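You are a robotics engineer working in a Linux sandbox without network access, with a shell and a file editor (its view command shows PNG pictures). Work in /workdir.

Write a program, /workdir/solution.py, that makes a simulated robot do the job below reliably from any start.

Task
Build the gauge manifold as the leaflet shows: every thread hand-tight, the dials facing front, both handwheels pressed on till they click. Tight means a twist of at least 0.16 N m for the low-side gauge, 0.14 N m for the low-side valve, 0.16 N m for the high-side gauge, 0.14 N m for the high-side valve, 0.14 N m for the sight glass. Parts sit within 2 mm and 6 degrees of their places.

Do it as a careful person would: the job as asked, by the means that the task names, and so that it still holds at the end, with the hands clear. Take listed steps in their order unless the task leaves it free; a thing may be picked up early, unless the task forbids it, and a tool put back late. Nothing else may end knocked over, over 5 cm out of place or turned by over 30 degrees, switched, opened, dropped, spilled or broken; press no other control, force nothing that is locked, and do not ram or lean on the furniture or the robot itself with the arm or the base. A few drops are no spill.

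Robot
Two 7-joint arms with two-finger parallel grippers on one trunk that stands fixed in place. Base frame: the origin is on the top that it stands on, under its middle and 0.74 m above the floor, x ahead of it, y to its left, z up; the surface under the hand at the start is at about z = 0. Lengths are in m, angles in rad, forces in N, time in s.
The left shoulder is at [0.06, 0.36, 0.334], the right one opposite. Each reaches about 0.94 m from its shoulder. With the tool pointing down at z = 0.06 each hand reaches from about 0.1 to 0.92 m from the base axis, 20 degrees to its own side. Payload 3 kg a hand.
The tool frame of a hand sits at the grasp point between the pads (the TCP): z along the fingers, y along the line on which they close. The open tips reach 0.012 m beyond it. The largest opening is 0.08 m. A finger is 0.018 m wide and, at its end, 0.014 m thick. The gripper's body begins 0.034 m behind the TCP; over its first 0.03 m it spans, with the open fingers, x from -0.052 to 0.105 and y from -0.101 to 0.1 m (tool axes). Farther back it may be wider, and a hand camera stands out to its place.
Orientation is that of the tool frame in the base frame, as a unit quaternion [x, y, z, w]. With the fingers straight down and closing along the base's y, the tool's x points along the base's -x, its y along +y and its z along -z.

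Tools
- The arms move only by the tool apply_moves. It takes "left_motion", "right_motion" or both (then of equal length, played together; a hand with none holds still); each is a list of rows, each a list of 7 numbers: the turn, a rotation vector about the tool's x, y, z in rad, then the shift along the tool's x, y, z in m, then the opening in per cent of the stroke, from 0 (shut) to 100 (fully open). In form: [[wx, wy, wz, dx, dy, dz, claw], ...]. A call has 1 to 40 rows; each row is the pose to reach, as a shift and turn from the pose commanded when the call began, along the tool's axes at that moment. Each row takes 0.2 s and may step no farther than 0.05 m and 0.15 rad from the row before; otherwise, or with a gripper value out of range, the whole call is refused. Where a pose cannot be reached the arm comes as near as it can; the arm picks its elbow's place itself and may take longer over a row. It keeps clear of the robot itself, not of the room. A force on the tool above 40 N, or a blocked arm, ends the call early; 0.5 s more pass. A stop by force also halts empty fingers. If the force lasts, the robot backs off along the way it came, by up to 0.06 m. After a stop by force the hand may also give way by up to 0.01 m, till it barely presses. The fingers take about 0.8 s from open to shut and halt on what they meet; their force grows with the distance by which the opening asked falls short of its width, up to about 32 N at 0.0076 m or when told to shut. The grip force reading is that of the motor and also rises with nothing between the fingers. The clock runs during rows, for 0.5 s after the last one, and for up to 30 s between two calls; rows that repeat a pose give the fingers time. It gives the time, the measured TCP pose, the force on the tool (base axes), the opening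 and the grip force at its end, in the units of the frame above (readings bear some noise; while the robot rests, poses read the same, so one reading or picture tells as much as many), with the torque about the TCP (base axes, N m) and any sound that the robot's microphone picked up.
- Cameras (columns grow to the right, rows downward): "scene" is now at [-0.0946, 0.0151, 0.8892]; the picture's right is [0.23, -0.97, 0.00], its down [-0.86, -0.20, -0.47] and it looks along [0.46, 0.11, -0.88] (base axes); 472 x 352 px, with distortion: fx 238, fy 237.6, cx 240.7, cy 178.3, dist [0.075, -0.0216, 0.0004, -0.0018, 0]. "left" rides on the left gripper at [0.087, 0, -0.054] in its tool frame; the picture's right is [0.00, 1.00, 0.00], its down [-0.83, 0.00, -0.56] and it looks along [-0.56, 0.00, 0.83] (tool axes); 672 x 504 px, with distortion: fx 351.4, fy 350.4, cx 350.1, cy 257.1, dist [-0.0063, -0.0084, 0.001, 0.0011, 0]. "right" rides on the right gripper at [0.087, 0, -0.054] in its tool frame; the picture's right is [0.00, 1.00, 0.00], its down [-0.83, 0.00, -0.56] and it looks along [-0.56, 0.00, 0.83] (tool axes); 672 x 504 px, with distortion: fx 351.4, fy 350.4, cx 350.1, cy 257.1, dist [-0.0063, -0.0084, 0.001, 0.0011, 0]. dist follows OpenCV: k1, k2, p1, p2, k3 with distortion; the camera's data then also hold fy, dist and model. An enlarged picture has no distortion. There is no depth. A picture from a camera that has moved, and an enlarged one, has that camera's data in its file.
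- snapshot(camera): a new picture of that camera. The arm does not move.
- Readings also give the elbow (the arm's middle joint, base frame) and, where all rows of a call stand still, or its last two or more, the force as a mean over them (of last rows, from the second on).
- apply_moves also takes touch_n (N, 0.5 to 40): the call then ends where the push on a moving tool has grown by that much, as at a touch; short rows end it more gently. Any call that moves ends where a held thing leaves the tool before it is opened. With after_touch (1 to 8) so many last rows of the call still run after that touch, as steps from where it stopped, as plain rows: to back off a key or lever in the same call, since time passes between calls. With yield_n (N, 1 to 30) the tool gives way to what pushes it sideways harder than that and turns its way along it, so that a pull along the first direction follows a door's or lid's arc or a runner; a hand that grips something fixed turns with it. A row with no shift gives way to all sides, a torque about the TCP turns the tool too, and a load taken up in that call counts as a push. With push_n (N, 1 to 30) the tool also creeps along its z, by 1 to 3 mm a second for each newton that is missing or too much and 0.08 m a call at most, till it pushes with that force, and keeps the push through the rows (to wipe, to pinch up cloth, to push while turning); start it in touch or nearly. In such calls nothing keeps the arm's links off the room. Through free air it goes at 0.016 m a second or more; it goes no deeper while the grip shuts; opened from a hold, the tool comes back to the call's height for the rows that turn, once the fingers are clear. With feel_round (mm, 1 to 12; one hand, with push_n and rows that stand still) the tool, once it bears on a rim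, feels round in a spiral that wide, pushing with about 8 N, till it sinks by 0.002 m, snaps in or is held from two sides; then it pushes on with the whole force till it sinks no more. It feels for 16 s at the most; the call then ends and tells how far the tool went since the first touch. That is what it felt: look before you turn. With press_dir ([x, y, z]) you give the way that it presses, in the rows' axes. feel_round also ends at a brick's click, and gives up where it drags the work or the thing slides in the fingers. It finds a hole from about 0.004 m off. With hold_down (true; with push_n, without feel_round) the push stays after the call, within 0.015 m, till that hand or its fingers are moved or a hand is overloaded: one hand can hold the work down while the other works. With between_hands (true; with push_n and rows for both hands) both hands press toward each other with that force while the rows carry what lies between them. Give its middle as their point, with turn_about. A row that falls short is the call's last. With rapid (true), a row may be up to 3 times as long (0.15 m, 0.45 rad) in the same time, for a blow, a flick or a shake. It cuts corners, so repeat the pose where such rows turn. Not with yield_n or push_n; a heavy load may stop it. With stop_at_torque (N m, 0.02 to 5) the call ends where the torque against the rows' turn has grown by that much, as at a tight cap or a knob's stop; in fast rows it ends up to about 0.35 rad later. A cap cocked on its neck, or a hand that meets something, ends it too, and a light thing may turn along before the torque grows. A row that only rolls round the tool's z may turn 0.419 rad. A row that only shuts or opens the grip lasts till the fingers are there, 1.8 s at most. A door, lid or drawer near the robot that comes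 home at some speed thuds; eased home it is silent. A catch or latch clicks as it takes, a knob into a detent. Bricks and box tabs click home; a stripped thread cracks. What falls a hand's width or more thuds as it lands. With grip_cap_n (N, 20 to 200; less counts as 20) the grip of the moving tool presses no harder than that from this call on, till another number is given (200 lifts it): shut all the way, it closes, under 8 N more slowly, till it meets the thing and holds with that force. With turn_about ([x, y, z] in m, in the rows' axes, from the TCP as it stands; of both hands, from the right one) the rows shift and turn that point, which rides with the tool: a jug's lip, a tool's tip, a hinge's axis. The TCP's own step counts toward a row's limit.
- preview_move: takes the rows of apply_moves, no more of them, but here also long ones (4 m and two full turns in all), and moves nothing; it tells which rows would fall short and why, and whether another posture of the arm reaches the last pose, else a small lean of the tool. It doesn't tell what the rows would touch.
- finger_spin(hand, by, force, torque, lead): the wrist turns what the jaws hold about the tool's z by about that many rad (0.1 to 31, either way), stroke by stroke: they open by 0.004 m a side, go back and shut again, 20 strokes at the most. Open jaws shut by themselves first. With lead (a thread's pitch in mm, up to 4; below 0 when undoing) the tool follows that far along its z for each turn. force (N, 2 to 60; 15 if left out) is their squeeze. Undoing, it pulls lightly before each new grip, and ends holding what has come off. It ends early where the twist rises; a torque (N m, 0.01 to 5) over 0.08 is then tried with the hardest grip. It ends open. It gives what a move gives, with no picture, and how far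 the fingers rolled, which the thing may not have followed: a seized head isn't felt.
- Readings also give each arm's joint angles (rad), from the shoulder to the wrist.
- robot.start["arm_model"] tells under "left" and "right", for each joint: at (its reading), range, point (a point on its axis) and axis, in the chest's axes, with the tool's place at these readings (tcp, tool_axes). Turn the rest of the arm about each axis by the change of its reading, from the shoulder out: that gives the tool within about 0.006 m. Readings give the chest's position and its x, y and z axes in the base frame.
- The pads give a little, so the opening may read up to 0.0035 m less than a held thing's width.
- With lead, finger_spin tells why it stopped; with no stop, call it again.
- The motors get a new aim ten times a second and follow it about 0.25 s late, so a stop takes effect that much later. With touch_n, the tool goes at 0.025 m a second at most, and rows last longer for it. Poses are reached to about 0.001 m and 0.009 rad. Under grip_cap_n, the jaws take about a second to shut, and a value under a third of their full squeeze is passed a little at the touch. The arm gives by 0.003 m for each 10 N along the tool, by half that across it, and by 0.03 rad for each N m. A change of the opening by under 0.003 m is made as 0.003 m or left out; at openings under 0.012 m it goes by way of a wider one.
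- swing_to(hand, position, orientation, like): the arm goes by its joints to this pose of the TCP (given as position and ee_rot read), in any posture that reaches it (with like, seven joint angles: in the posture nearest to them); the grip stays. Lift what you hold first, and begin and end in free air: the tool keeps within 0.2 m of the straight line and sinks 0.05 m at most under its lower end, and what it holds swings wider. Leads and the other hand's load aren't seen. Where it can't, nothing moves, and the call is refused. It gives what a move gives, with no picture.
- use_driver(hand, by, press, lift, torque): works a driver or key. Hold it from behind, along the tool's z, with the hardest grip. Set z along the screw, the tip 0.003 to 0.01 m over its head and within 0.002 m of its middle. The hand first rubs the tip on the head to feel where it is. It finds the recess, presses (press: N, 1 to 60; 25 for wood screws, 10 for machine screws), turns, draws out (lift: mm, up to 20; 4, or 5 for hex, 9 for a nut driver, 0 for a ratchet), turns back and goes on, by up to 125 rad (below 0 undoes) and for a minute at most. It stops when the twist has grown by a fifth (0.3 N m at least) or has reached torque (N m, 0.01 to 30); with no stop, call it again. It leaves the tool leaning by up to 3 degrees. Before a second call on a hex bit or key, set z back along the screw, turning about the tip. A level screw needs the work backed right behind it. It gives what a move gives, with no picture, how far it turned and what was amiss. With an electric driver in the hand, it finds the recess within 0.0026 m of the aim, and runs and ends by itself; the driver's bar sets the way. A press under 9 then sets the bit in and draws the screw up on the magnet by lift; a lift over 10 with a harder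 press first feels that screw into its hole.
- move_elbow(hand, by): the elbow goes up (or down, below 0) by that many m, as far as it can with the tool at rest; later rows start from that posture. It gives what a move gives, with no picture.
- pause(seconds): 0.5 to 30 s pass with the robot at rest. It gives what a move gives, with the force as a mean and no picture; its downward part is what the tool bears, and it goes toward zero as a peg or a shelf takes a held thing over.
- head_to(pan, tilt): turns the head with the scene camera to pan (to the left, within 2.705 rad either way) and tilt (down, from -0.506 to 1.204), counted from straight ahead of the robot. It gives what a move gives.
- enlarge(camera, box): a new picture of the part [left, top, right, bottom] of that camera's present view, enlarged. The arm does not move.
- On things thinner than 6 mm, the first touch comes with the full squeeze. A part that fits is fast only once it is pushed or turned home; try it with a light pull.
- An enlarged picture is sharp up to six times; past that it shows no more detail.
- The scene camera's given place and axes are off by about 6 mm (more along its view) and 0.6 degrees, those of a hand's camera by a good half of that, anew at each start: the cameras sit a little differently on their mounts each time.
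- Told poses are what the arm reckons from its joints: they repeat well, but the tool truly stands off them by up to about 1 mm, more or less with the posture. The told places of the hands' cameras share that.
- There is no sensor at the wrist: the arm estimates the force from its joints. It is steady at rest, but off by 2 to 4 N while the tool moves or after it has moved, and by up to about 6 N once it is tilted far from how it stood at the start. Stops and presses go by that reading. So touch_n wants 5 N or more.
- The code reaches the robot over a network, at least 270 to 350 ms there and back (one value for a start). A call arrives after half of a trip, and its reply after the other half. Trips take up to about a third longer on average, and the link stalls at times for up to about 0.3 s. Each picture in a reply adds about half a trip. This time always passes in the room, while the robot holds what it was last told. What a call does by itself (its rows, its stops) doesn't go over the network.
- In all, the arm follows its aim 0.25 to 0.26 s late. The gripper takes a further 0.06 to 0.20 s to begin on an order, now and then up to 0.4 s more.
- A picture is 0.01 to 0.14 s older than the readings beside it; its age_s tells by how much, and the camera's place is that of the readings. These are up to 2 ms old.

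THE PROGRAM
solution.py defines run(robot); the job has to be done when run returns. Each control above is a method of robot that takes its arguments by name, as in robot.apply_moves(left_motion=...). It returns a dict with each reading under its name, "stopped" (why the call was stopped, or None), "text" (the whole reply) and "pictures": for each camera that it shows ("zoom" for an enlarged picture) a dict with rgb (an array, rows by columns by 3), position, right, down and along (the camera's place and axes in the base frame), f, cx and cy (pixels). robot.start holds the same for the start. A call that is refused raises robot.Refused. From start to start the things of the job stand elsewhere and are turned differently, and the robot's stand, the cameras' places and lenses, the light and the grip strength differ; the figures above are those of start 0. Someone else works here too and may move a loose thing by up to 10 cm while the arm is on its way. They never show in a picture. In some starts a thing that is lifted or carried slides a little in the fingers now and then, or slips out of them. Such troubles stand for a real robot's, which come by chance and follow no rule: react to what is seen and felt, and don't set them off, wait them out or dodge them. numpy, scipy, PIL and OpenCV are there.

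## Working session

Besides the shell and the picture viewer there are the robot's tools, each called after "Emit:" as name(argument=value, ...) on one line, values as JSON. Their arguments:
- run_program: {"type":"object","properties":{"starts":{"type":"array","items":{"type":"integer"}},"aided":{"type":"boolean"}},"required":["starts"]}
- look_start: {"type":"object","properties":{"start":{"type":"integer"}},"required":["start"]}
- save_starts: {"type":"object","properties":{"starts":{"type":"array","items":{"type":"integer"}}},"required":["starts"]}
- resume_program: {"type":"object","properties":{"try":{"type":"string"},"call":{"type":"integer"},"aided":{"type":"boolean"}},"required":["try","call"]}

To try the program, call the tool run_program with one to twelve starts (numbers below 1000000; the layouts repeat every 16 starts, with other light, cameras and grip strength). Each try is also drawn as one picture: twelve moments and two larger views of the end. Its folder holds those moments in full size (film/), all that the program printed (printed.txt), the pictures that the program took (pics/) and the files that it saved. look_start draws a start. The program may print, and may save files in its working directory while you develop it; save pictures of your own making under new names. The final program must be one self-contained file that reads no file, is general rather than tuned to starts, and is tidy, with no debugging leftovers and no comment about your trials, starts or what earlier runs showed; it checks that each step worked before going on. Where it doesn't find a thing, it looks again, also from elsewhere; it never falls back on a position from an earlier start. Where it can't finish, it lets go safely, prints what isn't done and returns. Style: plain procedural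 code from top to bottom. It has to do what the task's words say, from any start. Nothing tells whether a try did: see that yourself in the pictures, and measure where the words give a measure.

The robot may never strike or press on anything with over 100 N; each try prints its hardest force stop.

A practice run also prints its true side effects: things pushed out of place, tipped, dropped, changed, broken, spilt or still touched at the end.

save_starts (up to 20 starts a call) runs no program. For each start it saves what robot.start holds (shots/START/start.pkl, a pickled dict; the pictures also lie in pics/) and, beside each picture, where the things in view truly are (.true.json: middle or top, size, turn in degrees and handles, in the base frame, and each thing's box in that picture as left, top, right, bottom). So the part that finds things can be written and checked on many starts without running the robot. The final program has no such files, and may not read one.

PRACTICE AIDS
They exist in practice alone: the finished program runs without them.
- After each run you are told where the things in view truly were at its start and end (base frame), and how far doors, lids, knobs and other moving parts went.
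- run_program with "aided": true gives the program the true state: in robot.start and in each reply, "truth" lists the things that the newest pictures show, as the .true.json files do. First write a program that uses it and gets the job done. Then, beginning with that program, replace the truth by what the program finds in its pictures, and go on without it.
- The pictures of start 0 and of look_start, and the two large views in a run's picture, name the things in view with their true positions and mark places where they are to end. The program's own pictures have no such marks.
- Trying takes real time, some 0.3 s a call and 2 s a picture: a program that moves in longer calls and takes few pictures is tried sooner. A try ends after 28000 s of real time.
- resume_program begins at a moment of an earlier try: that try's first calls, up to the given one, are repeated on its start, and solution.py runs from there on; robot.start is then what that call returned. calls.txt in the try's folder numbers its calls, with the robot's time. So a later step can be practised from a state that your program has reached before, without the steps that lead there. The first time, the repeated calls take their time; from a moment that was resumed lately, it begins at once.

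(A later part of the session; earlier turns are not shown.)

```bash
cd /workdir; wc -l sol/*.py; cat sol/a_model.py sol/b_arm.py
```

```text
  237 sol/a_model.py
  241 sol/b_arm.py
  371 sol/c_vision.py
  153 sol/d_look.py
  192 sol/e_plan.py
  366 sol/f_task.py
 1560 total
"""Builds the gauge manifold in the leaflet's order: sight glass, valves, handwheels, gauges.

Poses are 4 x 4 matrices in the base frame. A part's own z runs from its foot up its axis, and a
gauge's dial faces along its own -x. The bench's frame lies on the table under the manifold's middle.
"""
import itertools

import cv2
import numpy as np
from scipy.ndimage import gaussian_filter, map_coordinates
from scipy.optimize import least_squares
from scipy.sparse.csgraph import dijkstra
from scipy.spatial.transform import Rotation

X, Y, Z = np.eye(3)
PI = np.pi
HANDS = ("left", "right")
inv = np.linalg.inv
norm = np.linalg.norm

# What the program knows: the robot's latest reply, the cameras, the arms, the bench and the parts.
S = {}


class Setback(Exception):
    """A step did not work out; the part is looked at again and the step is planned anew."""


# ---------------------------------------------------------------- poses and solids

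def frame(position=(0, 0, 0), turn=(0, 0, 0)):
    """Pose(s) from position(s) and rotation vector(s)."""
    position, turn = np.broadcast_arrays(np.array(position, float), np.array(turn, float))
    pose = np.zeros(position.shape[:-1] + (4, 4))
    pose[..., :3, :3] = Rotation.from_rotvec(turn.reshape(-1, 3).copy()).as_matrix().reshape(position.shape + (3,))
    pose[..., :3, 3] = position
    pose[..., 3, 3] = 1
    return pose


def about(axis, degrees):
    return frame(turn=np.multiply.outer(np.radians(degrees), axis))


def along(axis, length):
    return frame(np.multiply.outer(length, axis))


def apply(pose, points):
    return points @ np.swapaxes(pose[..., :3, :3], -1, -2) + pose[..., None, :3, 3]


def around(point, radius):
    return point + radius * np.vstack([np.eye(3), -np.eye(3)])


def turn_of(pose):
    return Rotation.from_matrix(pose[..., :3, :3]).as_rotvec()


def tilt_of(pose):
    """Degrees between a pose's z and the vertical."""
    return np.degrees(np.arccos(np.clip(pose[..., 2, 2], -1, 1)))


def yaw_of(pose):
    return np.degrees(np.arctan2(pose[1, 0] - pose[0, 1], pose[0, 0] + pose[1, 1]))


def box(x0, x1, y0, y1, z0, z1, paint="", at=np.eye(4)):
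    """A solid is (pose, half sizes, corners, whether it is round, paint)."""
    low, high = np.array([x0, y0, z0]), np.array([x1, y1, z1])
    half = (high - low) / 2
    return at @ frame(low + half), half, half * list(itertools.product((-1, 1), repeat=3)), False, paint


def drum(radius, z0, z1, paint="", at=np.eye(4), sides=24):
    half = np.array([radius, radius, (z1 - z0) / 2])
    angles = np.arange(sides) * 2 * PI / sides
    corners = half * [(np.sin(a), np.cos(a), end) for a in angles for end in (-1, 1)]
    return at @ along(Z, (z0 + z1) / 2), half, corners, True, paint


def placed(pose, solids):
    return [(pose @ solid[0],) + solid[1:] for solid in solids]


def corners_of(solids):
    return np.vstack([apply(solid[0], solid[2]) for solid in solids])


def gap(points, solids):
    """Distance from each point to the nearest solid, up to 0.15 m; below 0 inside one."""
    flat = np.ascontiguousarray(points.reshape(-1, 3).T, np.float32)
    nearest = np.full(flat.shape[1], 0.15, np.float32)
    low, high = flat.min(1, initial=9), flat.max(1, initial=-9)
    for pose, half, _, is_round, _ in solids:
        extent = np.abs(pose[:3, :3]) @ half + 0.15
        if (pose[:3, 3] - extent > high).any() or (pose[:3, 3] + extent < low).any():
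            continue
        local = np.abs(np.float32(pose[:3, :3].T) @ (flat - np.float32(pose[:3, 3:])))
        if is_round:
            local = np.stack([np.sqrt(local[0] ** 2 + local[1] ** 2), local[2]])
        out = local - np.float32(half[-len(local):, None])
        distance = np.sqrt((np.maximum(out, 0) ** 2).sum(0)) + np.minimum(out.max(0), 0)
        np.minimum(nearest, distance, out=nearest)
    return nearest.reshape(points.shape[:-1])


# ---------------------------------------------------------------- the parts, the bench and the robot

DIAL = along(Z, 0.0605) @ about(Y, -90)
# bands: where the pads may bear (from, to, width, cost); rests: how it can lie on the table, the handiest way first;
# sink: how far it drops into its hole; seat: height of its foot when it is home; turns: of its thread;
# head: how it is turned (height of the tool, opening, width, the sweeps of a stroke in degrees, angle between its flats).
KINDS = {
    "glass": dict(
        shape=[drum(0.008, 0, 0.009, "brass"), drum(0.0138, 0.009, 0.022, "brass"),
               drum(0.0083, 0.0212, 0.0214), drum(0.003, 0.0214, 0.0216, "brass")],
        size=0.036, bands=[(0.009, 0.022, 0.028, 0)], sink=0.005, seat=0.037, turns=3.5,
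        head=(0.0605, 0.042, 0.028, (180, 120, 60), PI / 3),
        rests=[about(Y, 0), about(Y, 56), about(Y, 90), about(Y, 180)]),
    "valve": dict(
        shape=[drum(0.006, 0, 0.0095, "brass"), drum(0.006, 0.0095, 0.011, "colour"), drum(0.0127, 0.011, 0.024, "colour", sides=6),
               drum(0.0075, 0.024, 0.030, "colour"), drum(0.004, 0.030, 0.042, "brass")],
        size=0.052, bands=[(0.011, 0.024, 0.024, 0), (0.024, 0.030, 0.015, 1.5), (0, 0.0095, 0.012, 2)],
        sink=0.008, seat=0.035, turns=3.0, head=(0.062, 0.038, 0.024, (180, 120, 60), PI / 3),
        rests=[about(Y, 90), about(Y, 0)]),
    "wheel": dict(
        shape=[drum(0.0184, 0, 0.016, "colour"), drum(0.0095, 0.016, 0.0162)],
        size=0.044, bands=[(0, 0.016, 0.037, 0)], sink=0.010, seat=0.066,
        rests=[about(Y, 0), about(Y, 90), about(Y, 180)]),
    "gauge": dict(
        shape=[drum(0.005, 0, 0.010, "brass"), box(-0.007, 0.007, -0.007, 0.007, 0.010, 0.029, "brass"),
               drum(0.0315, -0.013, 0.013, "colour", DIAL), drum(0.027, 0.013, 0.0132, "", DIAL)],
        size=0.125, sink=0.007, seat=0.036, turns=3.0, head=(0.117, 0.08, 0.026, (195,), PI),
        rests=[about(Y, 90), about(Y, -90), about(Y, 0), about(X, 64), about(X, -64)]),
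}

TOP = 0.046
STEM_TOP = 0.077
RACK_TOP = 0.016
# In the leaflet's order: kind, colour and the mouth of the part's place in the bench's frame.
PARTS = {
    "sight glass": ("glass", "brass", (0, 0, TOP)),
    "low-side valve": ("valve", "blue", (0, 0.118, TOP)),
    "high-side valve": ("valve", "red", (0, -0.118, TOP)),
    "low-side handwheel": ("wheel", "blue", (0, 0.118, STEM_TOP)),
    "high-side handwheel": ("wheel", "red", (0, -0.118, STEM_TOP)),
    "low-side gauge": ("gauge", "blue", (0, 0.052, TOP)),
    "high-side gauge": ("gauge", "red", (0, -0.052, TOP)),
}
# Where the racks have holes for each kind of part.
RACK_HOLES = {"gauge": [(0.055, 0.195), (0.055, -0.195)], "valve": [(-0.02, 0.195), (-0.02, -0.195)], "glass": [(-0.08, -0.195)], "wheel": []}

# The flat tops that the cameras are aligned on: rectangles (x0, x1, y0, y1, z) and holes (x, y, z, radius).
TOPS = [(-0.018, 0.018, -0.138, 0.138, TOP), (-0.1, 0.1, 0.177, 0.213, RACK_TOP), (-0.1, 0.1, -0.213, -0.177, RACK_TOP)]
HOLES = ([(0, 0, TOP, 0.0082), (-0.08, -0.195, RACK_TOP, 0.0082)]
         + [(0, side * y, TOP, radius) for side in (-1, 1) for y, radius in ((0.052, 0.0051), (0.118, 0.0062))]
         + [(x, side * 0.195, RACK_TOP, radius) for side in (-1, 1) for x, radius in ((0.055, 0.0051), (-0.02, 0.0062))])

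BOARD = box(0, 0.012, -0.212, 0.212, 0, 0.304, "any", about(Y, 29))
MANIFOLD = [box(-0.041, 0.041, -0.099, 0.099, 0, 0.007, "teal"), box(-0.018, 0.018, -0.138, 0.138, 0.006, TOP, "mirror")]
MANIFOLD += [drum(radius, 0.018, length, "brass", frame((0, y, 0.026), -Y * PI / 2))
             for y in (-0.045, 0, 0.045) for radius, length in ((0.0115, 0.031), (0.0095, 0.05))]
RACKS = [box(x0, x1, y0, y1, 0, z) for x0, x1, y0, y1, z in TOPS[1:]]
# The leak tester beside the racks: pump, nitrogen tap, panel, four hoses and their chart.
TESTER = [box(0.042, 0.265, -0.384, -0.292, 0, 0.009), box(0.047, 0.128, -0.378, -0.298, 0, 0.087),
          box(0.055, 0.124, -0.37, -0.322, 0.08, 0.102, "brass"), drum(0.044, 0.124, 0.265, "any", frame((0, -0.337, 0.051), Y * PI / 2)),
          box(0.035, 0.14, -0.48, -0.423, 0, 0.07, "brass"), box(0.04, 0.17, -0.76, -0.505, 0, 0.12, "any")]
TESTER += [box(x - 0.013, x + 0.013, -0.9, y, 0, 0.017, "any")
           for x, y in ((-0.138, -0.276), (-0.093, -0.386), (-0.048, -0.321), (-0.003, -0.406))]
TESTER += placed(frame((0.187, -0.62, 0)), [BOARD])
ROOM = [box(-2, 2, -2, 2, -1, 0), box(0.385, 2, -2, 2, 0, 2), box(-2, 2, 0.615, 2, 0, 2)]

# The camera's post and the arms' pedestals.
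STANDS = [drum(0.048, 0, 0.07), box(-0.12, 0.045, -0.04, 0.04, 0.06, 0.11), drum(0.028, 0.1, 1.0, "", about(Y, -8))]
for side in (-1, 1):
    STANDS += [drum(0.08, 0, 0.14, "", frame((0.06, side * 0.36, 0))), drum(0.065, 0, 0.08, "", frame((-0.01, side * 0.32, 0))),
               drum(0.065, 0.14, 0.24, "", frame((0.06, side * 0.36, 0))), drum(0.11, 0.24, 0.42, "", frame((0.06, side * 0.36, 0)))]
PARKED = {hand: frame((0.3, side * 0.38, 0.68), Y * PI) for hand, side in zip(HANDS, (1, -1))}
PARKED_ARM = {hand: [box(-0.2, 0.12, -0.12, 0.12, 0.42, 1.1, "", along(Y, pose[1, 3])),
                     box(0.12, 0.38, -0.11, 0.11, 0.66, 1.1, "", along(Y, pose[1, 3]))] for hand, pose in PARKED.items()}

# The hand as balls (x, y, z, radius) in the tool's frame; a finger's y counts from its pad.
FINGER = np.array([(x, y, z, 0.003) for x in (-0.006, 0, 0.006) for y in (0.003, 0.011) for z in (0.009, 0.002, -0.005)]
                  + [(0, 0.013, -0.014, 0.009), (0, 0.018, -0.026, 0.011)])
PALM = np.array([(x, y, -0.043, 0.012) for x in (-0.008, 0.008) for y in np.linspace(-0.092, 0.092, 13)]
                + [(0, y, -0.078, 0.032) for y in np.linspace(-0.076, 0.076, 7)]
                + [(-0.046, y, z, 0.009) for y in (-0.011, 0, 0.011) for z in (-0.052, -0.066, -0.079)]
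                + [(0.089, 0, -0.066, 0.025), (0.06, 0, -0.081, 0.012), (0, 0, -0.14, 0.052), (0, 0, -0.185, 0.052)]
                + [(x, y, -0.128, 0.032) for x in (-0.016, 0.016) for y in (-0.07, 0.07)])


def kind_of(name):
    return KINDS[PARTS[name][0]]


def mouth_of(name):
    return S["bench"] @ frame(PARTS[name][2])


def home_of(name):
    """The part's pose when it is fastened."""
    return S["bench"] @ frame(PARTS[name][2][:2] + (kind_of(name)["seat"],))


def racks(name):
    """The mouths of the racks' holes that take this part."""
    return [S["bench"] @ frame((x, y, RACK_TOP)) for x, y in RACK_HOLES[PARTS[name][0]]]


def things(*left_out):
    """The solids on the table: the bench's fixtures, the leaflet and the parts whose places are known."""
    solids = placed(S["bench"], MANIFOLD + RACKS + TESTER) + placed(S["leaflet"], [BOARD]) + STANDS
    for name, pose in S["at"].items():
        if name not in left_out:
            solids += [solid[:4] + (PARTS[name][1] if solid[4] == "colour" else solid[4],)
                       for solid in placed(pose, kind_of(name)["shape"])]
    return solids


def obstacles(*left_out):
    if "bench" not in S:
        return STANDS + [box(0.3, 2, -2, 2, 0, 0.26)]
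    return things(*left_out) + placed(S["bench"], ROOM)


def hand_balls(opening):
    finger = FINGER + [0, opening / 2, 0, 0]
    return np.vstack([finger, finger * [1, -1, 1, 1], PALM])


def clearance(tools, balls, solids):
    return (gap(apply(tools, balls[:, :3]), solids) - balls[:, 3]).min(-1)


# ---------------------------------------------------------------- the arms

HOVER = along(Z, -0.06)
LIFT = along(Z, 0.07)
ABOVE = along(Z, 0.04)


def call(control, **arguments):
    """Uses one of the robot's controls and keeps its readings."""
    plain = {key: np.asarray(value).tolist() for key, value in arguments.items()}
    try:
        reply = getattr(S["robot"], control)(**plain)
    except S["robot"].Refused as refusal:
        raise Setback(f"{control} was refused: {refusal}") from None
    S["reply"] = {**S["reply"], **reply}
    S["clicked"] |= any("heard" in line and ("snap" in line or "click" in line) for line in reply["text"].splitlines())
    if S["held"] and "left the tool" in str(reply.get("stopped")):
        S["held"] = None
        raise Setback("it slipped out of the fingers")
    return reply


def tool(hand):
    return frame(S["reply"][hand + "_position"], Rotation.from_quat(S["reply"][hand + "_ee_rot"]).as_rotvec())


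def joints(hand):
    return np.array(S["reply"][hand + "_joint angles"])


def width(hand):
    return S["reply"][hand + "_gripper_width"]


def read_arm(hand):
    model, chest = S["reply"]["arm_model"][hand], np.array(S["reply"]["chest position"])
    axes = np.array(model["axis"]) / norm(model["axis"], axis=1)[:, None]
    low, high = np.array(model["range"]).T
    tcp = frame(model["tcp"] + chest, Rotation.from_matrix(np.transpose(model["tool_axes"])).as_rotvec())
    return dict(at=np.array(model["at"]), low=low, high=high, points=model["point"] + chest, axes=axes, tcp=tcp,
                cross=np.cross(np.eye(3), axes[:, None]))


def forward(hand, angles):
    """For rows of joint angles: the tool's poses, and each joint's axis and a point on it."""
    arm = S["arm"][hand]
    pose = np.tile(np.eye(4), (len(angles), 1, 1))
    axes, points = np.empty((2, len(angles), 7, 3))
    for j, turn in enumerate((angles - arm["at"]).T[:, :, None, None]):
        rotation, cross = pose[:, :3, :3], arm["cross"][j]
        axes[:, j] = rotation @ arm["axes"][j]
        points[:, j] = rotation @ arm["points"][j] + pose[:, :3, 3]
        pose[:, :3, :3] = rotation @ (np.eye(3) + np.sin(turn) * cross + (1 - np.cos(turn)) * (cross @ cross))
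        pose[:, :3, 3] = points[:, j] - pose[:, :3, :3] @ arm["points"][j]
    return pose @ arm["tcp"], axes, points


def solve(hand, goals, angles, steps, ease=0.0):
    """Joint angles for tool poses, eased off the joints' ends, and the room left to them (below 0: not reached)."""
    arm, swivel = S["arm"][hand], angles * np.eye(7)[2]
    for step in range(steps):
        pose, axes, points = forward(hand, angles)
        twist = np.cross(pose[:, :3, :3], goals[:, :3, :3], axis=1).sum(2) / 2
        cosine = ((pose[:, :3, :3] * goals[:, :3, :3]).sum((1, 2)) - 1) / 2
        sine = norm(twist, axis=1) + 1e-9
        error = np.hstack([goals[:, :3, 3] - pose[:, :3, 3], 0.3 * twist * (np.arctan2(sine, cosine) / sine)[:, None]])
        columns = np.concatenate([np.cross(axes, pose[:, None, :3, 3] - points), 0.3 * axes], 2)
        rows = columns.transpose(0, 2, 1)
        pull = np.exp(4 * (arm["low"] - angles)) - np.exp(4 * (angles - arm["high"])) + (swivel - angles) * [0, 0, 0.08, 0, 0.03, 0, 0]
        pull = pull[..., None] * ease * (step < steps - 5)
        change = (columns @ np.linalg.solve(rows @ columns + 1e-4 * np.eye(6), error[..., None] - rows @ pull) + pull)[..., 0]
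        angles = np.clip(angles + change / np.maximum(1, 2 * np.abs(change).max(1))[:, None], arm["low"], arm["high"])
    room = np.minimum(angles - arm["low"], arm["high"] - angles).min(1)
    return angles, np.where(norm(error, axis=1) < 1e-3, room, -1)


def link_clearance(hand, angles, solids):
    """The least distance of elbow, forearm and wrist from the solids and from the other, parked arm."""
    poses, axes, points = forward(hand, angles)
    forearm = axes[:, 4] * np.sign((axes[:, 4] * (points[:, 3] - points[:, 4])).sum(1))[:, None]
    balls = [(points[:, 3] + side * axes[:, 3], 0.07) for side in (-0.055, 0.055)]
    balls += [(points[:, 4] + back * forearm, 0.066) for back in (0, 0.16, 0.24, 0.32)]
    balls += [(points[:, 4] + back * forearm + 0.075 * axes[:, 5], 0.052) for back in (0, 0.07, 0.14)]
    balls += [(points[:, 6] - back * poses[:, :3, 2], 0.055) for back in (0.05, 0.11, 0.15)]
    centres, radii = zip(*balls)
    return (gap(np.stack(centres, 1), solids + PARKED_ARM[other(hand)]) - radii).min(1)


def other(hand):
    return HANDS[1 - HANDS.index(hand)]


def postures(hand, chains, solids):
    """For each chain of tool poses: the posture at its last pose, and a cost (infinite if it can't be followed)."""
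    arm = S["arm"][hand]
    offset = chains[:, 0, :3, 3] - 0.21 * chains[:, 0, :3, 2] - arm["points"][0]
    heading = np.arctan2(offset[:, 1], offset[:, 0]) * arm["axes"][0, 2]
    seeds = np.array([[-0.8 * swivel, 0.3, swivel, 2.2, 0, 1, (arm["low"][6] + arm["high"][6]) / 2 + roll]
                      for swivel in (-1.1, 0, 1.1) for roll in (-1.9, 0, 1.9)])
    angles = (seeds + heading[:, None, None] * np.eye(7)[0]).reshape(-1, 7)
    room, space = np.ones((2, len(angles)))
    for k in range(chains.shape[1]):
        live = room > 0.1
        goals = np.repeat(chains[:, k], len(seeds), 0)[live]
        angles[live], left = solve(hand, goals, angles[live], 9 if k else 30, 0.15 if k else 0.6)
        room[live] = np.minimum(room[live], left)
        space[live] = np.minimum(space[live], link_clearance(hand, angles[live], solids))
    cost = (4 * np.maximum(0.45 - room, 0) + 25 * np.maximum(0.06 - space, 0) + np.maximum(0.7 - angles[:, 3], 0)
            + 3 * np.maximum(0.55 - forward(hand, angles)[2][:, 3, 2], 0) + 0.1 * np.abs(angles[:, [2, 4]]).sum(1)
            + 0.06 * norm(angles - joints(hand), axis=1))
    cost = np.where((room > 0.1) & (space > 0.02), cost, np.inf).reshape(-1, len(seeds))
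    return angles.reshape(-1, len(seeds), 7)[np.arange(len(chains)), cost.argmin(1)], cost.min(1)


def find_route(hand, goal, balls, solids, whim):
    """Postures from the present one to the goal between which the arm can swing without touching anything; or None."""
    arm, dice, ends = S["arm"][hand], S["dice"], np.array([joints(hand), goal])
    end_poses = forward(hand, ends)[0]

    def gaps(angles):
        poses = forward(hand, angles)[0]
        return poses, np.c_[link_clearance(hand, angles, solids), clearance(poses, balls, solids + PARKED_ARM[other(hand)])]

    def squeeze(angles):
        """Up to 0 where the arm keeps a good distance from everything, 1 where it is as near as it ever may be."""
        poses, free = gaps(angles)
        away = norm(poses[:, None, :3, 3] - end_poses[:, :3, 3], axis=2)
        wanted = np.minimum(0.028, (end_gaps - 0.002 + 0.15 * away[..., None]).min(1))
        return ((wanted - free) / (0.6 * np.maximum(wanted, 0) + 0.001)).max(1)

    end_gaps = gaps(ends)[1]
    shifts = np.vstack([np.outer([0.08, 0.08, 0.16, 0.16, 0.28, 0.28], Z), dice.uniform((-0.08, -0.2, 0), (0.22, 0.2, 0.28), (60, 3))])
    near_ends = solve(hand, frame(shifts) @ np.tile(end_poses, (33, 1, 1)), np.tile(ends, (33, 1)), 20, 0.2)[0]
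    midway = near_ends[::2] + dice.uniform(0.2, 0.8, (33, 1)) * (near_ends[1::2] - near_ends[::2])
    aloft = forward(hand, midway)[0]
    aloft[:, :3, 3] = np.clip(aloft[:, :3, 3], dice.uniform((0.25, -0.3, 0.25), (0.4, -0.1, 0.45), (33, 3)), (0.45, 0.4, 0.7))
    stops = np.vstack([near_ends, midway + dice.normal(0, 0.25, (33, 7)), solve(hand, aloft, midway, 20, 0.4)[0]])
    stops = np.clip(stops, arm["low"] + 0.1, arm["high"] - 0.1)
    stops = np.vstack([ends, stops[squeeze(stops) < 0]])
    lengths = norm(stops[:, None] - stops, axis=2) + 0.3 + whim * dice.random((len(stops),) * 2)
    lengths += 5 * forward(hand, stops)[0][:, 2, 3] * bool(S["held"])
    checked = set()
    for _ in range(600):
        way, route = dijkstra(lengths, indices=1, return_predecessors=True)[1], [0]
        if way[0] < 0:
            break
        while route[-1] != 1:
            route.append(way[route[-1]])
        legs = set(zip(route[1:], route)) - checked
        if not legs:
            return stops[route]
        for a, b in legs:
            pinch = squeeze(np.linspace(stops[a], stops[b], int(np.abs(stops[a] - stops[b]).max() / 0.05) + 3)).max()
            lengths[a, b] += np.inf if pinch > 1 else 3 * max(pinch, 0)
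        checked |= legs
    return None


def swing(hand, start, goal, halvings=2):
    """Swings from one posture to the next, in shorter swings where the tool's way would bulge or sag; tells whether it could."""
    poses = forward(hand, np.linspace(start, goal, 11))[0]
    way, middle = poses[:, :3, 3], (start + goal) / 2
    if np.abs(goal - start).max() < 0.01:
        return True
    if norm(way - np.linspace(way[0], way[-1], 11), axis=1).max() > 0.1 or way[:, 2].min() < way[[0, -1], 2].min() - 0.03:
        return swing(hand, start, middle, halvings) and swing(hand, middle, goal, halvings)
    try:
        reply = call("swing_to", hand=hand, position=way[-1], orientation=Rotation.from_matrix(poses[-1, :3, :3]).as_quat(), like=goal)
    except Setback:
        return halvings > 0 and swing(hand, start, middle, halvings - 1) and swing(hand, middle, goal, halvings - 1)
    if reply["stopped"] or norm(tool(hand)[:3, 3] - way[-1]) > 0.01:
        raise Setback(f"the {hand} arm's swing fell short: {reply['stopped']}")
    return True


def back_off(hand, balls):
    """Takes the hand out of a tight spot by the roomiest way: best an empty one along its fingers and a full one upward."""
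    for _ in range(3):
        here = tool(hand)
        if clearance(here, balls, obstacles()) > 0.012:
            return
        slanted = about(Z, np.arange(0, 360, 45))[:, None] @ about(Y, [45, 90])
        ways = np.vstack([Z if S["held"] else -here[:3, 2], Z, slanted[..., :3, 2].reshape(-1, 3)])
        rooms = np.minimum(clearance(frame(np.linspace(0.1, 1, 10)[:, None, None] * 0.06 * ways) @ here, balls, obstacles()), 0.02)
        best = np.argmax(rooms.mean(0) + rooms.min(0) + 0.005 * (np.arange(len(ways)) == 0))
        move(hand, frame(0.06 * ways[best]) @ here, touch_n=12)
    if clearance(tool(hand), balls, obstacles()) < 0.003:
        raise Setback(f"the {hand} hand is hemmed in")


def travel(hand, goal):
    """Takes the hand, with what it holds, through free air to a posture."""
    balls, held = hand_balls(width(hand)), S["held"]
    if held:
        points = apply(held["pose"], corners_of(kind_of(held["name"])["shape"])[::5])
        balls = np.vstack([balls, np.c_[points, np.full(len(points), 0.003)]])
    back_off(hand, balls)
    for whim in (0, 2, 5, 10):
        route = find_route(hand, goal, balls, obstacles(), whim)
        if route is not None:
            S["parked"].discard(hand)
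            if all(swing(hand, start, end) for start, end in zip(route, route[1:])):
                return
    raise Setback(f"the {hand} arm found no way to its goal")


def park(hand):
    if hand not in S["parked"]:
        travel(hand, postures(hand, PARKED[hand][None, None], [])[0][0])
        S["parked"].add(hand)


def play(hand, steps, **options):
    """Plays rows of (turn, shift) with the opening as it was last asked."""
    rows = [list(step) + [100 * S["opening"][hand] / 0.08] for step in steps]
    return call("apply_moves", **{hand + "_motion": rows}, **options)


def set_opening(hand, opening):
    S["opening"][hand] = min(opening, 0.08)
    play(hand, np.zeros((1, 6)))


def move(hand, goal, **options):
    """Moves the tool in a straight line; tells whether it got there."""
    change = inv(tool(hand)) @ goal
    step = np.r_[turn_of(change), change[:3, 3]]
    count = min(int(max(norm(step[:3]) / 0.1, norm(step[3:]) / 0.015)) + 1, 40)
    play(hand, np.linspace(0, step, count + 1)[1:], **options)
    miss = inv(goal) @ tool(hand)
    return norm(miss[:3, 3]) < 0.003 and norm(turn_of(miss)) < 0.05


def roll(hand, angle, pace=0.35, **options):
    """Rolls the tool round its own z; returns how far it went."""
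    before, count = tool(hand), int(abs(angle) / pace) + 1
    play(hand, np.linspace(0, [0, 0, angle, 0, 0, 0], count + 1)[1:], **options)
    gone = np.radians(yaw_of(inv(before) @ tool(hand)))
    return (gone - angle / 2 + PI) % (2 * PI) - PI + angle / 2
```

```bash
cd /workdir; cat sol/f_task.py
```

```text
# ---------------------------------------------------------------- handling the parts

def holds(hand, across):
    return across - 0.007 < width(hand) < across + 0.004


def grasp(hand, across):
    set_opening(hand, 0)
    if not holds(hand, across):
        raise Setback("the fingers did not close on it as they should")


def pick_up(name, job):
    hand, grip = job["hand"], job["grip"]
    park(other(hand))
    set_opening(hand, grip["opening"])
    travel(hand, job["pick"])
    before = S["at"][name]
    picture = photograph(hand, around(heart_of(name, before), kind_of(name)["size"] / 2 + 0.012))
    pose, scores = refine(name, before, [picture] + S["views"][name], [0.002] * 3 + [0.05] * 3)
    if scores[0] < 0.72:
        raise Setback("it is no longer where it was")
    goal = levelled(name, before) @ grip["pose"]
    goal[:3, 3] = (pose @ inv(before) @ goal)[:3, 3]
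    if not move(hand, goal, touch_n=8):
        raise Setback("the hand met something on its way to it")
    grasp(hand, grip["across"])
    lift(name, hand, grip)


def lift(name, hand, grip):
    start = tool(hand)
    if not move(hand, along(Z, 0.02) @ start, touch_n=15):
        raise Setback("it could not be lifted")
    S["held"] = dict(name=name, hand=hand, pose=inv(grip["pose"]), grip=grip)
    del S["at"][name], S["views"][name]
    move(hand, LIFT @ start)
    check_hold()


def check_hold():
    held = S["held"]
    if not holds(held["hand"], held["grip"]["across"]):
        raise Setback("it slipped out of the fingers")


def measure_hold():
    """Finds how the part sits in the fingers now."""
    held = S["held"]
    check_hold()
    hand, twist = tool(held["hand"]), 0.06 if held["grip"]["across"] > 0.05 else 0.01
    pose, score, _ = glance(held["hand"], held["name"], hand @ held["pose"], [0.0015, 0.0003, 0.002, twist, 0.08, twist], hand[:3, :3])
    if score > 0.7:
        held["pose"] = inv(hand) @ pose
        held["grip"] = dict(held["grip"], pose=inv(held["pose"]))
    return score > 0.7


def tool_for(goal):
    """The tool pose that brings the held part to the goal; a round part may have any turn about its axis."""
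    held = S["held"]
    if PARTS[held["name"]][0] != "gauge":
        goal = goal @ about(Z, yaw_of(inv(goal) @ tool(held["hand"]) @ held["pose"]))
    return goal @ inv(held["pose"])


def lower_into(goal, depth):
    """Lowers the held part into its hole, feeling round for it if it bears on the rim; tells whether it went in."""
    held = S["held"]
    hand, sink, end = held["hand"], kind_of(held["name"])["sink"], tool_for(goal)

    def is_in():
        return (tool(hand) @ held["pose"])[2, 3] < goal[2, 3] + depth - 0.45 * sink

    move(hand, along(Z, depth + 0.004) @ end, touch_n=8)
    move(hand, along(Z, depth - sink - 0.001) @ end, touch_n=6)
    check_hold()
    if not is_in():
        play(hand, np.zeros((10, 6)), push_n=8, feel_round=4, press_dir=-tool(hand)[2, :3])
    measure_hold()
    return is_in()


def put_down(job):
    """Takes the held part to its place, lets go and backs away; returns the part's pose."""
    held, hand, goal = S["held"], job["hand"], job["goal"]
    travel(hand, job["put"])
    if not job["depth"]:
        measure_hold()
        move(hand, along(Z, -0.002) @ tool_for(goal), touch_n=6)
    else:
        for _ in range(3):
            if not measure_hold():
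                raise Setback("it sits badly in the fingers")
            if clearance(along(Z, 0.002) @ tool_for(goal), hand_balls(held["grip"]["opening"]), obstacles()) < 0:
                raise Setback("it has shifted too far in the fingers")
            if lower_into(goal, job["depth"]):
                break
            move(hand, ABOVE @ tool(hand))
        else:
            raise Setback("it would not go in")
    pose = tool(hand) @ held["pose"]
    if job["depth"]:
        pose = goal @ frame((job["depth"] - kind_of(held["name"])["sink"]) * Z, np.radians(yaw_of(inv(goal) @ pose)) * Z)
    set_opening(hand, held["grip"]["opening"])
    S["held"], S["at"][held["name"]], S["turned"][held["name"]] = None, pose, 0
    move(hand, tool(hand) @ HOVER)
    return pose


def in_the_way(name, points, possible):
    """The loose part near the points without which, and the still nearer ones, a step becomes possible; None if there is none."""
    known = dict(S["at"])
    distances = {part: norm(heart_of(part, pose) - points, axis=1).min() for part, pose in known.items() if part != name and part not in S["done"]}
    culprit = None
    for part in sorted(distances, key=distances.get):
        del S["at"][part]
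        if distances[part] < 0.2 and possible():
            culprit = part
            break
    S["at"] = known
    return culprit


def handy_move(name, places, legs=3):
    """The first move of a way over spare places to one of the places, with the cost of the whole way; or None."""
    spots = spare_places(name)
    if places is None:
        return plan(name, S["at"][name], spots)
    for _ in range(legs - 1):
        places = dict(spots, cost=spots["cost"] + onward_costs(name, spots["pose"], places))
        job = plan(name, S["at"][name], places)
        if job:
            return job
    return None


def make_way(name, places=None, chain=()):
    """Moves a part to a handier spot, or else a neighbour that is in the way; tells whether it was the part itself."""
    locate(name)
    job = handy_move(name, places)
    if job:
        pick_up(name, job)
        put_down(job)
        return True
    points = np.vstack([heart_of(name, S["at"][name])] + ([places["pose"][:, :3, 3]] if places else []))
    neighbour = in_the_way(name, points, lambda: places and plan(name, S["at"][name], places) or handy_move(name, places))
    if neighbour is None or neighbour in chain:
        raise Setback(f"no grip was found for the {name}")
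    make_way(neighbour, None, chain + (name,))
    return False


def free_early(name):
    """Moves a part to a free patch now if it would be hard to get at once the parts before it are in place."""
    for _ in range(4):
        known, earlier = S["at"], list(PARTS)[:list(PARTS).index(name)]
        S["at"] = {part: home_of(part) for part in earlier}
        later = plan(name, known[name], spare_places(name))
        S["at"] = {}
        now = plan(name, known[name], spare_places(name))
        S["at"] = known
        if now is None or later and later["cost"] < now["cost"] + 2 or make_way(name):
            return


def bring(name, mouths, yaws=range(0, 360, 15), lean=72):
    """Stands the part in one of these holes, by way of a spare place if it is hard to take there straight."""
    for attempt in range(8):
        locate(name)
        if any(stands_in(name, mouth) for mouth in mouths):
            return
        places = places_in(name, mouths, yaws, lean)
        job = plan(name, S["at"][name], places)
        if job and job["cost"] > 5.5 + 2 * attempt + 3 * S["doubt"]:
            job = min(job, handy_move(name, places, 2) or job, key=lambda job: job["cost"])
        if job is None:
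            make_way(name, places)
        else:
            pick_up(name, job)
            confirm(job["hand"], name, put_down(job))
    raise Setback("it did not stay in its hole")


def come_over(name, height, opening, sweeps):
    """Brings a hand straight over the part's place; returns the hand, the tool's pose at that height and its sweep."""
    offer = plan_over(name, height, opening, sweeps)
    if offer is None:
        neighbour = in_the_way(name, mouth_of(name)[None, :3, 3], lambda: plan_over(name, height, opening, sweeps))
        if neighbour:
            make_way(neighbour)
        raise Setback("no hand could get over its place")
    hand, posture, goal, sweep = offer
    park(other(hand))
    set_opening(hand, opening)
    travel(hand, posture)
    return hand, goal, sweep


def straddle(name):
    """Lowers an open hand round the head of a part in its hole; returns the hand, its sweep and the roll that suits the head."""
    height, opening, _, sweeps, _ = kind_of(name)["head"]
    hand, goal, sweep = come_over(name, height, opening, sweeps)
    if not move(hand, goal, touch_n=8):
        raise Setback("the hand met something on its way down")
    move(hand, goal)
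    return hand, sweep, 0 if PARTS[name][0] == "glass" else np.radians(yaw_of(inv(goal) @ S["at"][name] @ about(Y, 180)) + 90)


def screw_in(name):
    """Turns a part that stands in its hole clockwise, stroke by stroke, till it is tight."""
    _, opening, across, _, period = kind_of(name)["head"]
    is_gauge, full = PARTS[name][0] == "gauge", 2 * PI * kind_of(name)["turns"]
    short, last, torque = (0.15, 0.3, 0.3) if is_gauge else (1.5, PI / 3, 0.22)
    hand, sweep, flats = straddle(name)
    at, tight = 0, False
    for _ in range(45):
        at += roll(hand, (flats + 0.15) % period - 0.15 - at)
        grasp(hand, across)
        left, start = full - S["turned"][name], at
        if left > 1.25 * short:
            at += roll(hand, min(sweep - at, left - short), stop_at_torque=0.5)
        if left - (at - start) < 1.25 * short and at < sweep - 0.12 or "torque" in str(S["reply"]["stopped"]):
            before, by = tool(hand), np.clip(sweep - at, 0.15, last)
            tight = "torque asked" in str(call("finger_spin", hand=hand, by=by, force=25, torque=torque, lead=1)["stopped"])
            at += np.radians(yaw_of(inv(before) @ tool(hand)))
        S["turned"][name] += at - start
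        flats = at
        set_opening(hand, opening)
        if tight:
            break
    yaw = (yaw_of(inv(home_of(name)) @ tool(hand) @ about(Y, 180)) + 180) % 180 - 90
    move(hand, tool(hand) @ HOVER)
    confirm(hand, name, home_of(name) @ about(Z, yaw))
    if not tight:
        raise Setback("it did not get tight")


def take_out(name):
    """Turns a tight part back till it is off its thread, and lifts it out of its hole."""
    _, opening, across, _, period = kind_of(name)["head"]
    hand, _, flats = straddle(name)
    at = 0
    for _ in range(30):
        set_opening(hand, opening)
        at += roll(hand, (flats - 0.15) % period + 0.15 - at)
        grasp(hand, across)
        hold, gone = inv(tool(hand)) @ S["at"][name], roll(hand, -at, stop_at_torque=0.6)
        at = flats = at + gone
        S["at"][name] = tool(hand) @ hold
        S["turned"][name] += gone
        if S["turned"][name] < (0.3 if S["reply"]["stopped"] else -2):
            break
    S["turned"][name] = 0
    lift(name, hand, dict(pose=inv(hold), across=across, opening=opening, cost=0, rough=False))


def press_on(name):
    """Presses a handwheel that sits on its stem home with the fingertips."""
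    top = kind_of(name)["seat"] + 0.016 + 0.012
    hand, goal, _ = come_over(name, top + 0.002, 0, (0,))
    move(hand, along(Z, -0.004) @ goal, touch_n=6)
    if not S["clicked"]:
        play(hand, np.zeros((15, 6)), push_n=30)
    move(hand, goal @ HOVER)
    confirm(hand, name, home_of(name))
    if not S["clicked"]:
        raise Setback("it did not click")


def askew(name):
    """By how many degrees a gauge's dial misses the front."""
    return abs(yaw_of(inv(S["bench"]) @ S["at"][name])) if PARTS[name][0] == "gauge" else 0


def sits_wrong(name):
    """Whether a part that is tight got so too early, or with its dial turned from the front."""
    if askew(name) > 5 or S["turned"][name] < 4.5 * PI and S["at"][name][2, 3] > kind_of(name)["seat"] + 0.002:
        return True
    return PARTS[name][0] == "gauge" and look_closely(name) and askew(name) > 30


def install(name):
    """Puts one part in its place, fastens it and checks how it sits."""
    kind, mouth = PARTS[name][0], mouth_of(name)
    locate(name)
    if not stands_in(name, mouth):
        if kind == "gauge":
            bring(name, racks(name))
        S["clicked"] = False
        bring(name, [mouth], *{"gauge": ([1], 12), "wheel": (range(0, 360, 15), 50)}.get(kind, ()))
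    S["turned"].setdefault(name, 0)
    press_on(name) if kind == "wheel" else screw_in(name)
    if not stands_in(name, mouth):
        raise Setback("it does not sit as it should")
    if kind != "wheel" and sits_wrong(name):
        take_out(name)
        raise Setback("it got tight in the wrong place")
    S["done"].add(name)


def let_go():
    """Lowers the held part straight down onto whatever is under it, and lets go."""
    held = S["held"]
    hand = held["hand"]
    move(hand, along(Z, -tool(hand)[2, 3]) @ tool(hand), touch_n=6)
    set_opening(hand, width(hand) + 0.016)
    S["held"] = None
    move(hand, LIFT @ tool(hand), touch_n=15)


def recover():
    """After a setback: sets down what a hand carries, or else lets go and backs away from whatever is near."""
    held = S["held"]
    if held and width(held["hand"]) > 0.009:
        held["grip"] = dict(held["grip"], across=width(held["hand"]), opening=min(width(held["hand"]) + 0.016, 0.08))
        places = spare_places(held["name"])
        job = plan(held["name"], None, dict(places, cost=places["cost"] + 6 * S["doubt"] * (places["depth"] > 0)))
        let_go() if job is None else put_down(job)
    S["held"] = None
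    for hand in set(HANDS) - S["parked"]:
        if not S["opening"][hand]:
            set_opening(hand, width(hand) + 0.015)
        if clearance(tool(hand), hand_balls(width(hand)), obstacles()) < 0.03:
            move(hand, tool(hand) @ HOVER, touch_n=15)


def persist(step, *names, tries=10):
    """Tries a step till it works out; tells whether it did."""
    for attempt in range(tries):
        S["doubt"] = 0.4 * attempt
        try:
            if attempt:
                recover()
            step(*names)
            return True
        except Setback as setback:
            print(*names, "-", setback)
            for name in names:
                S["views"].pop(name, None)
    return False


def run(robot):
    start = robot.start
    S.clear()
    S.update(robot=robot, reply=start, lens=start["pictures"], at={}, views={}, turned={}, done=set(), parked=set(),
             held=None, clicked=False, doubt=0, dice=np.random.default_rng(0), opening=dict.fromkeys(HANDS, 0.08))
    S["arm"] = {hand: read_arm(hand) for hand in HANDS}
    S["mount"] = {hand: inv(tool(hand)) @ camera_in(S["lens"][hand]) for hand in HANDS}
    S["fix"] = dict.fromkeys(S["lens"], np.eye(4))
    S["grips"] = {kind: make_grips(kind) for kind in KINDS}

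    if persist(set_up, tries=3):
        for name in PARTS:
            if name in S["at"]:
                persist(free_early, name, tries=3)
        for name in PARTS:
            if not persist(install, name):
                break
    if not persist(recover, tries=3) and S["held"]:
        persist(let_go, tries=1)
    for hand in HANDS:
        persist(park, hand, tries=2)
    missing = [name for name in PARTS if name not in S["done"]]
    print("Not done: " + ", ".join(missing) if missing else "The gauge manifold is built.")
```

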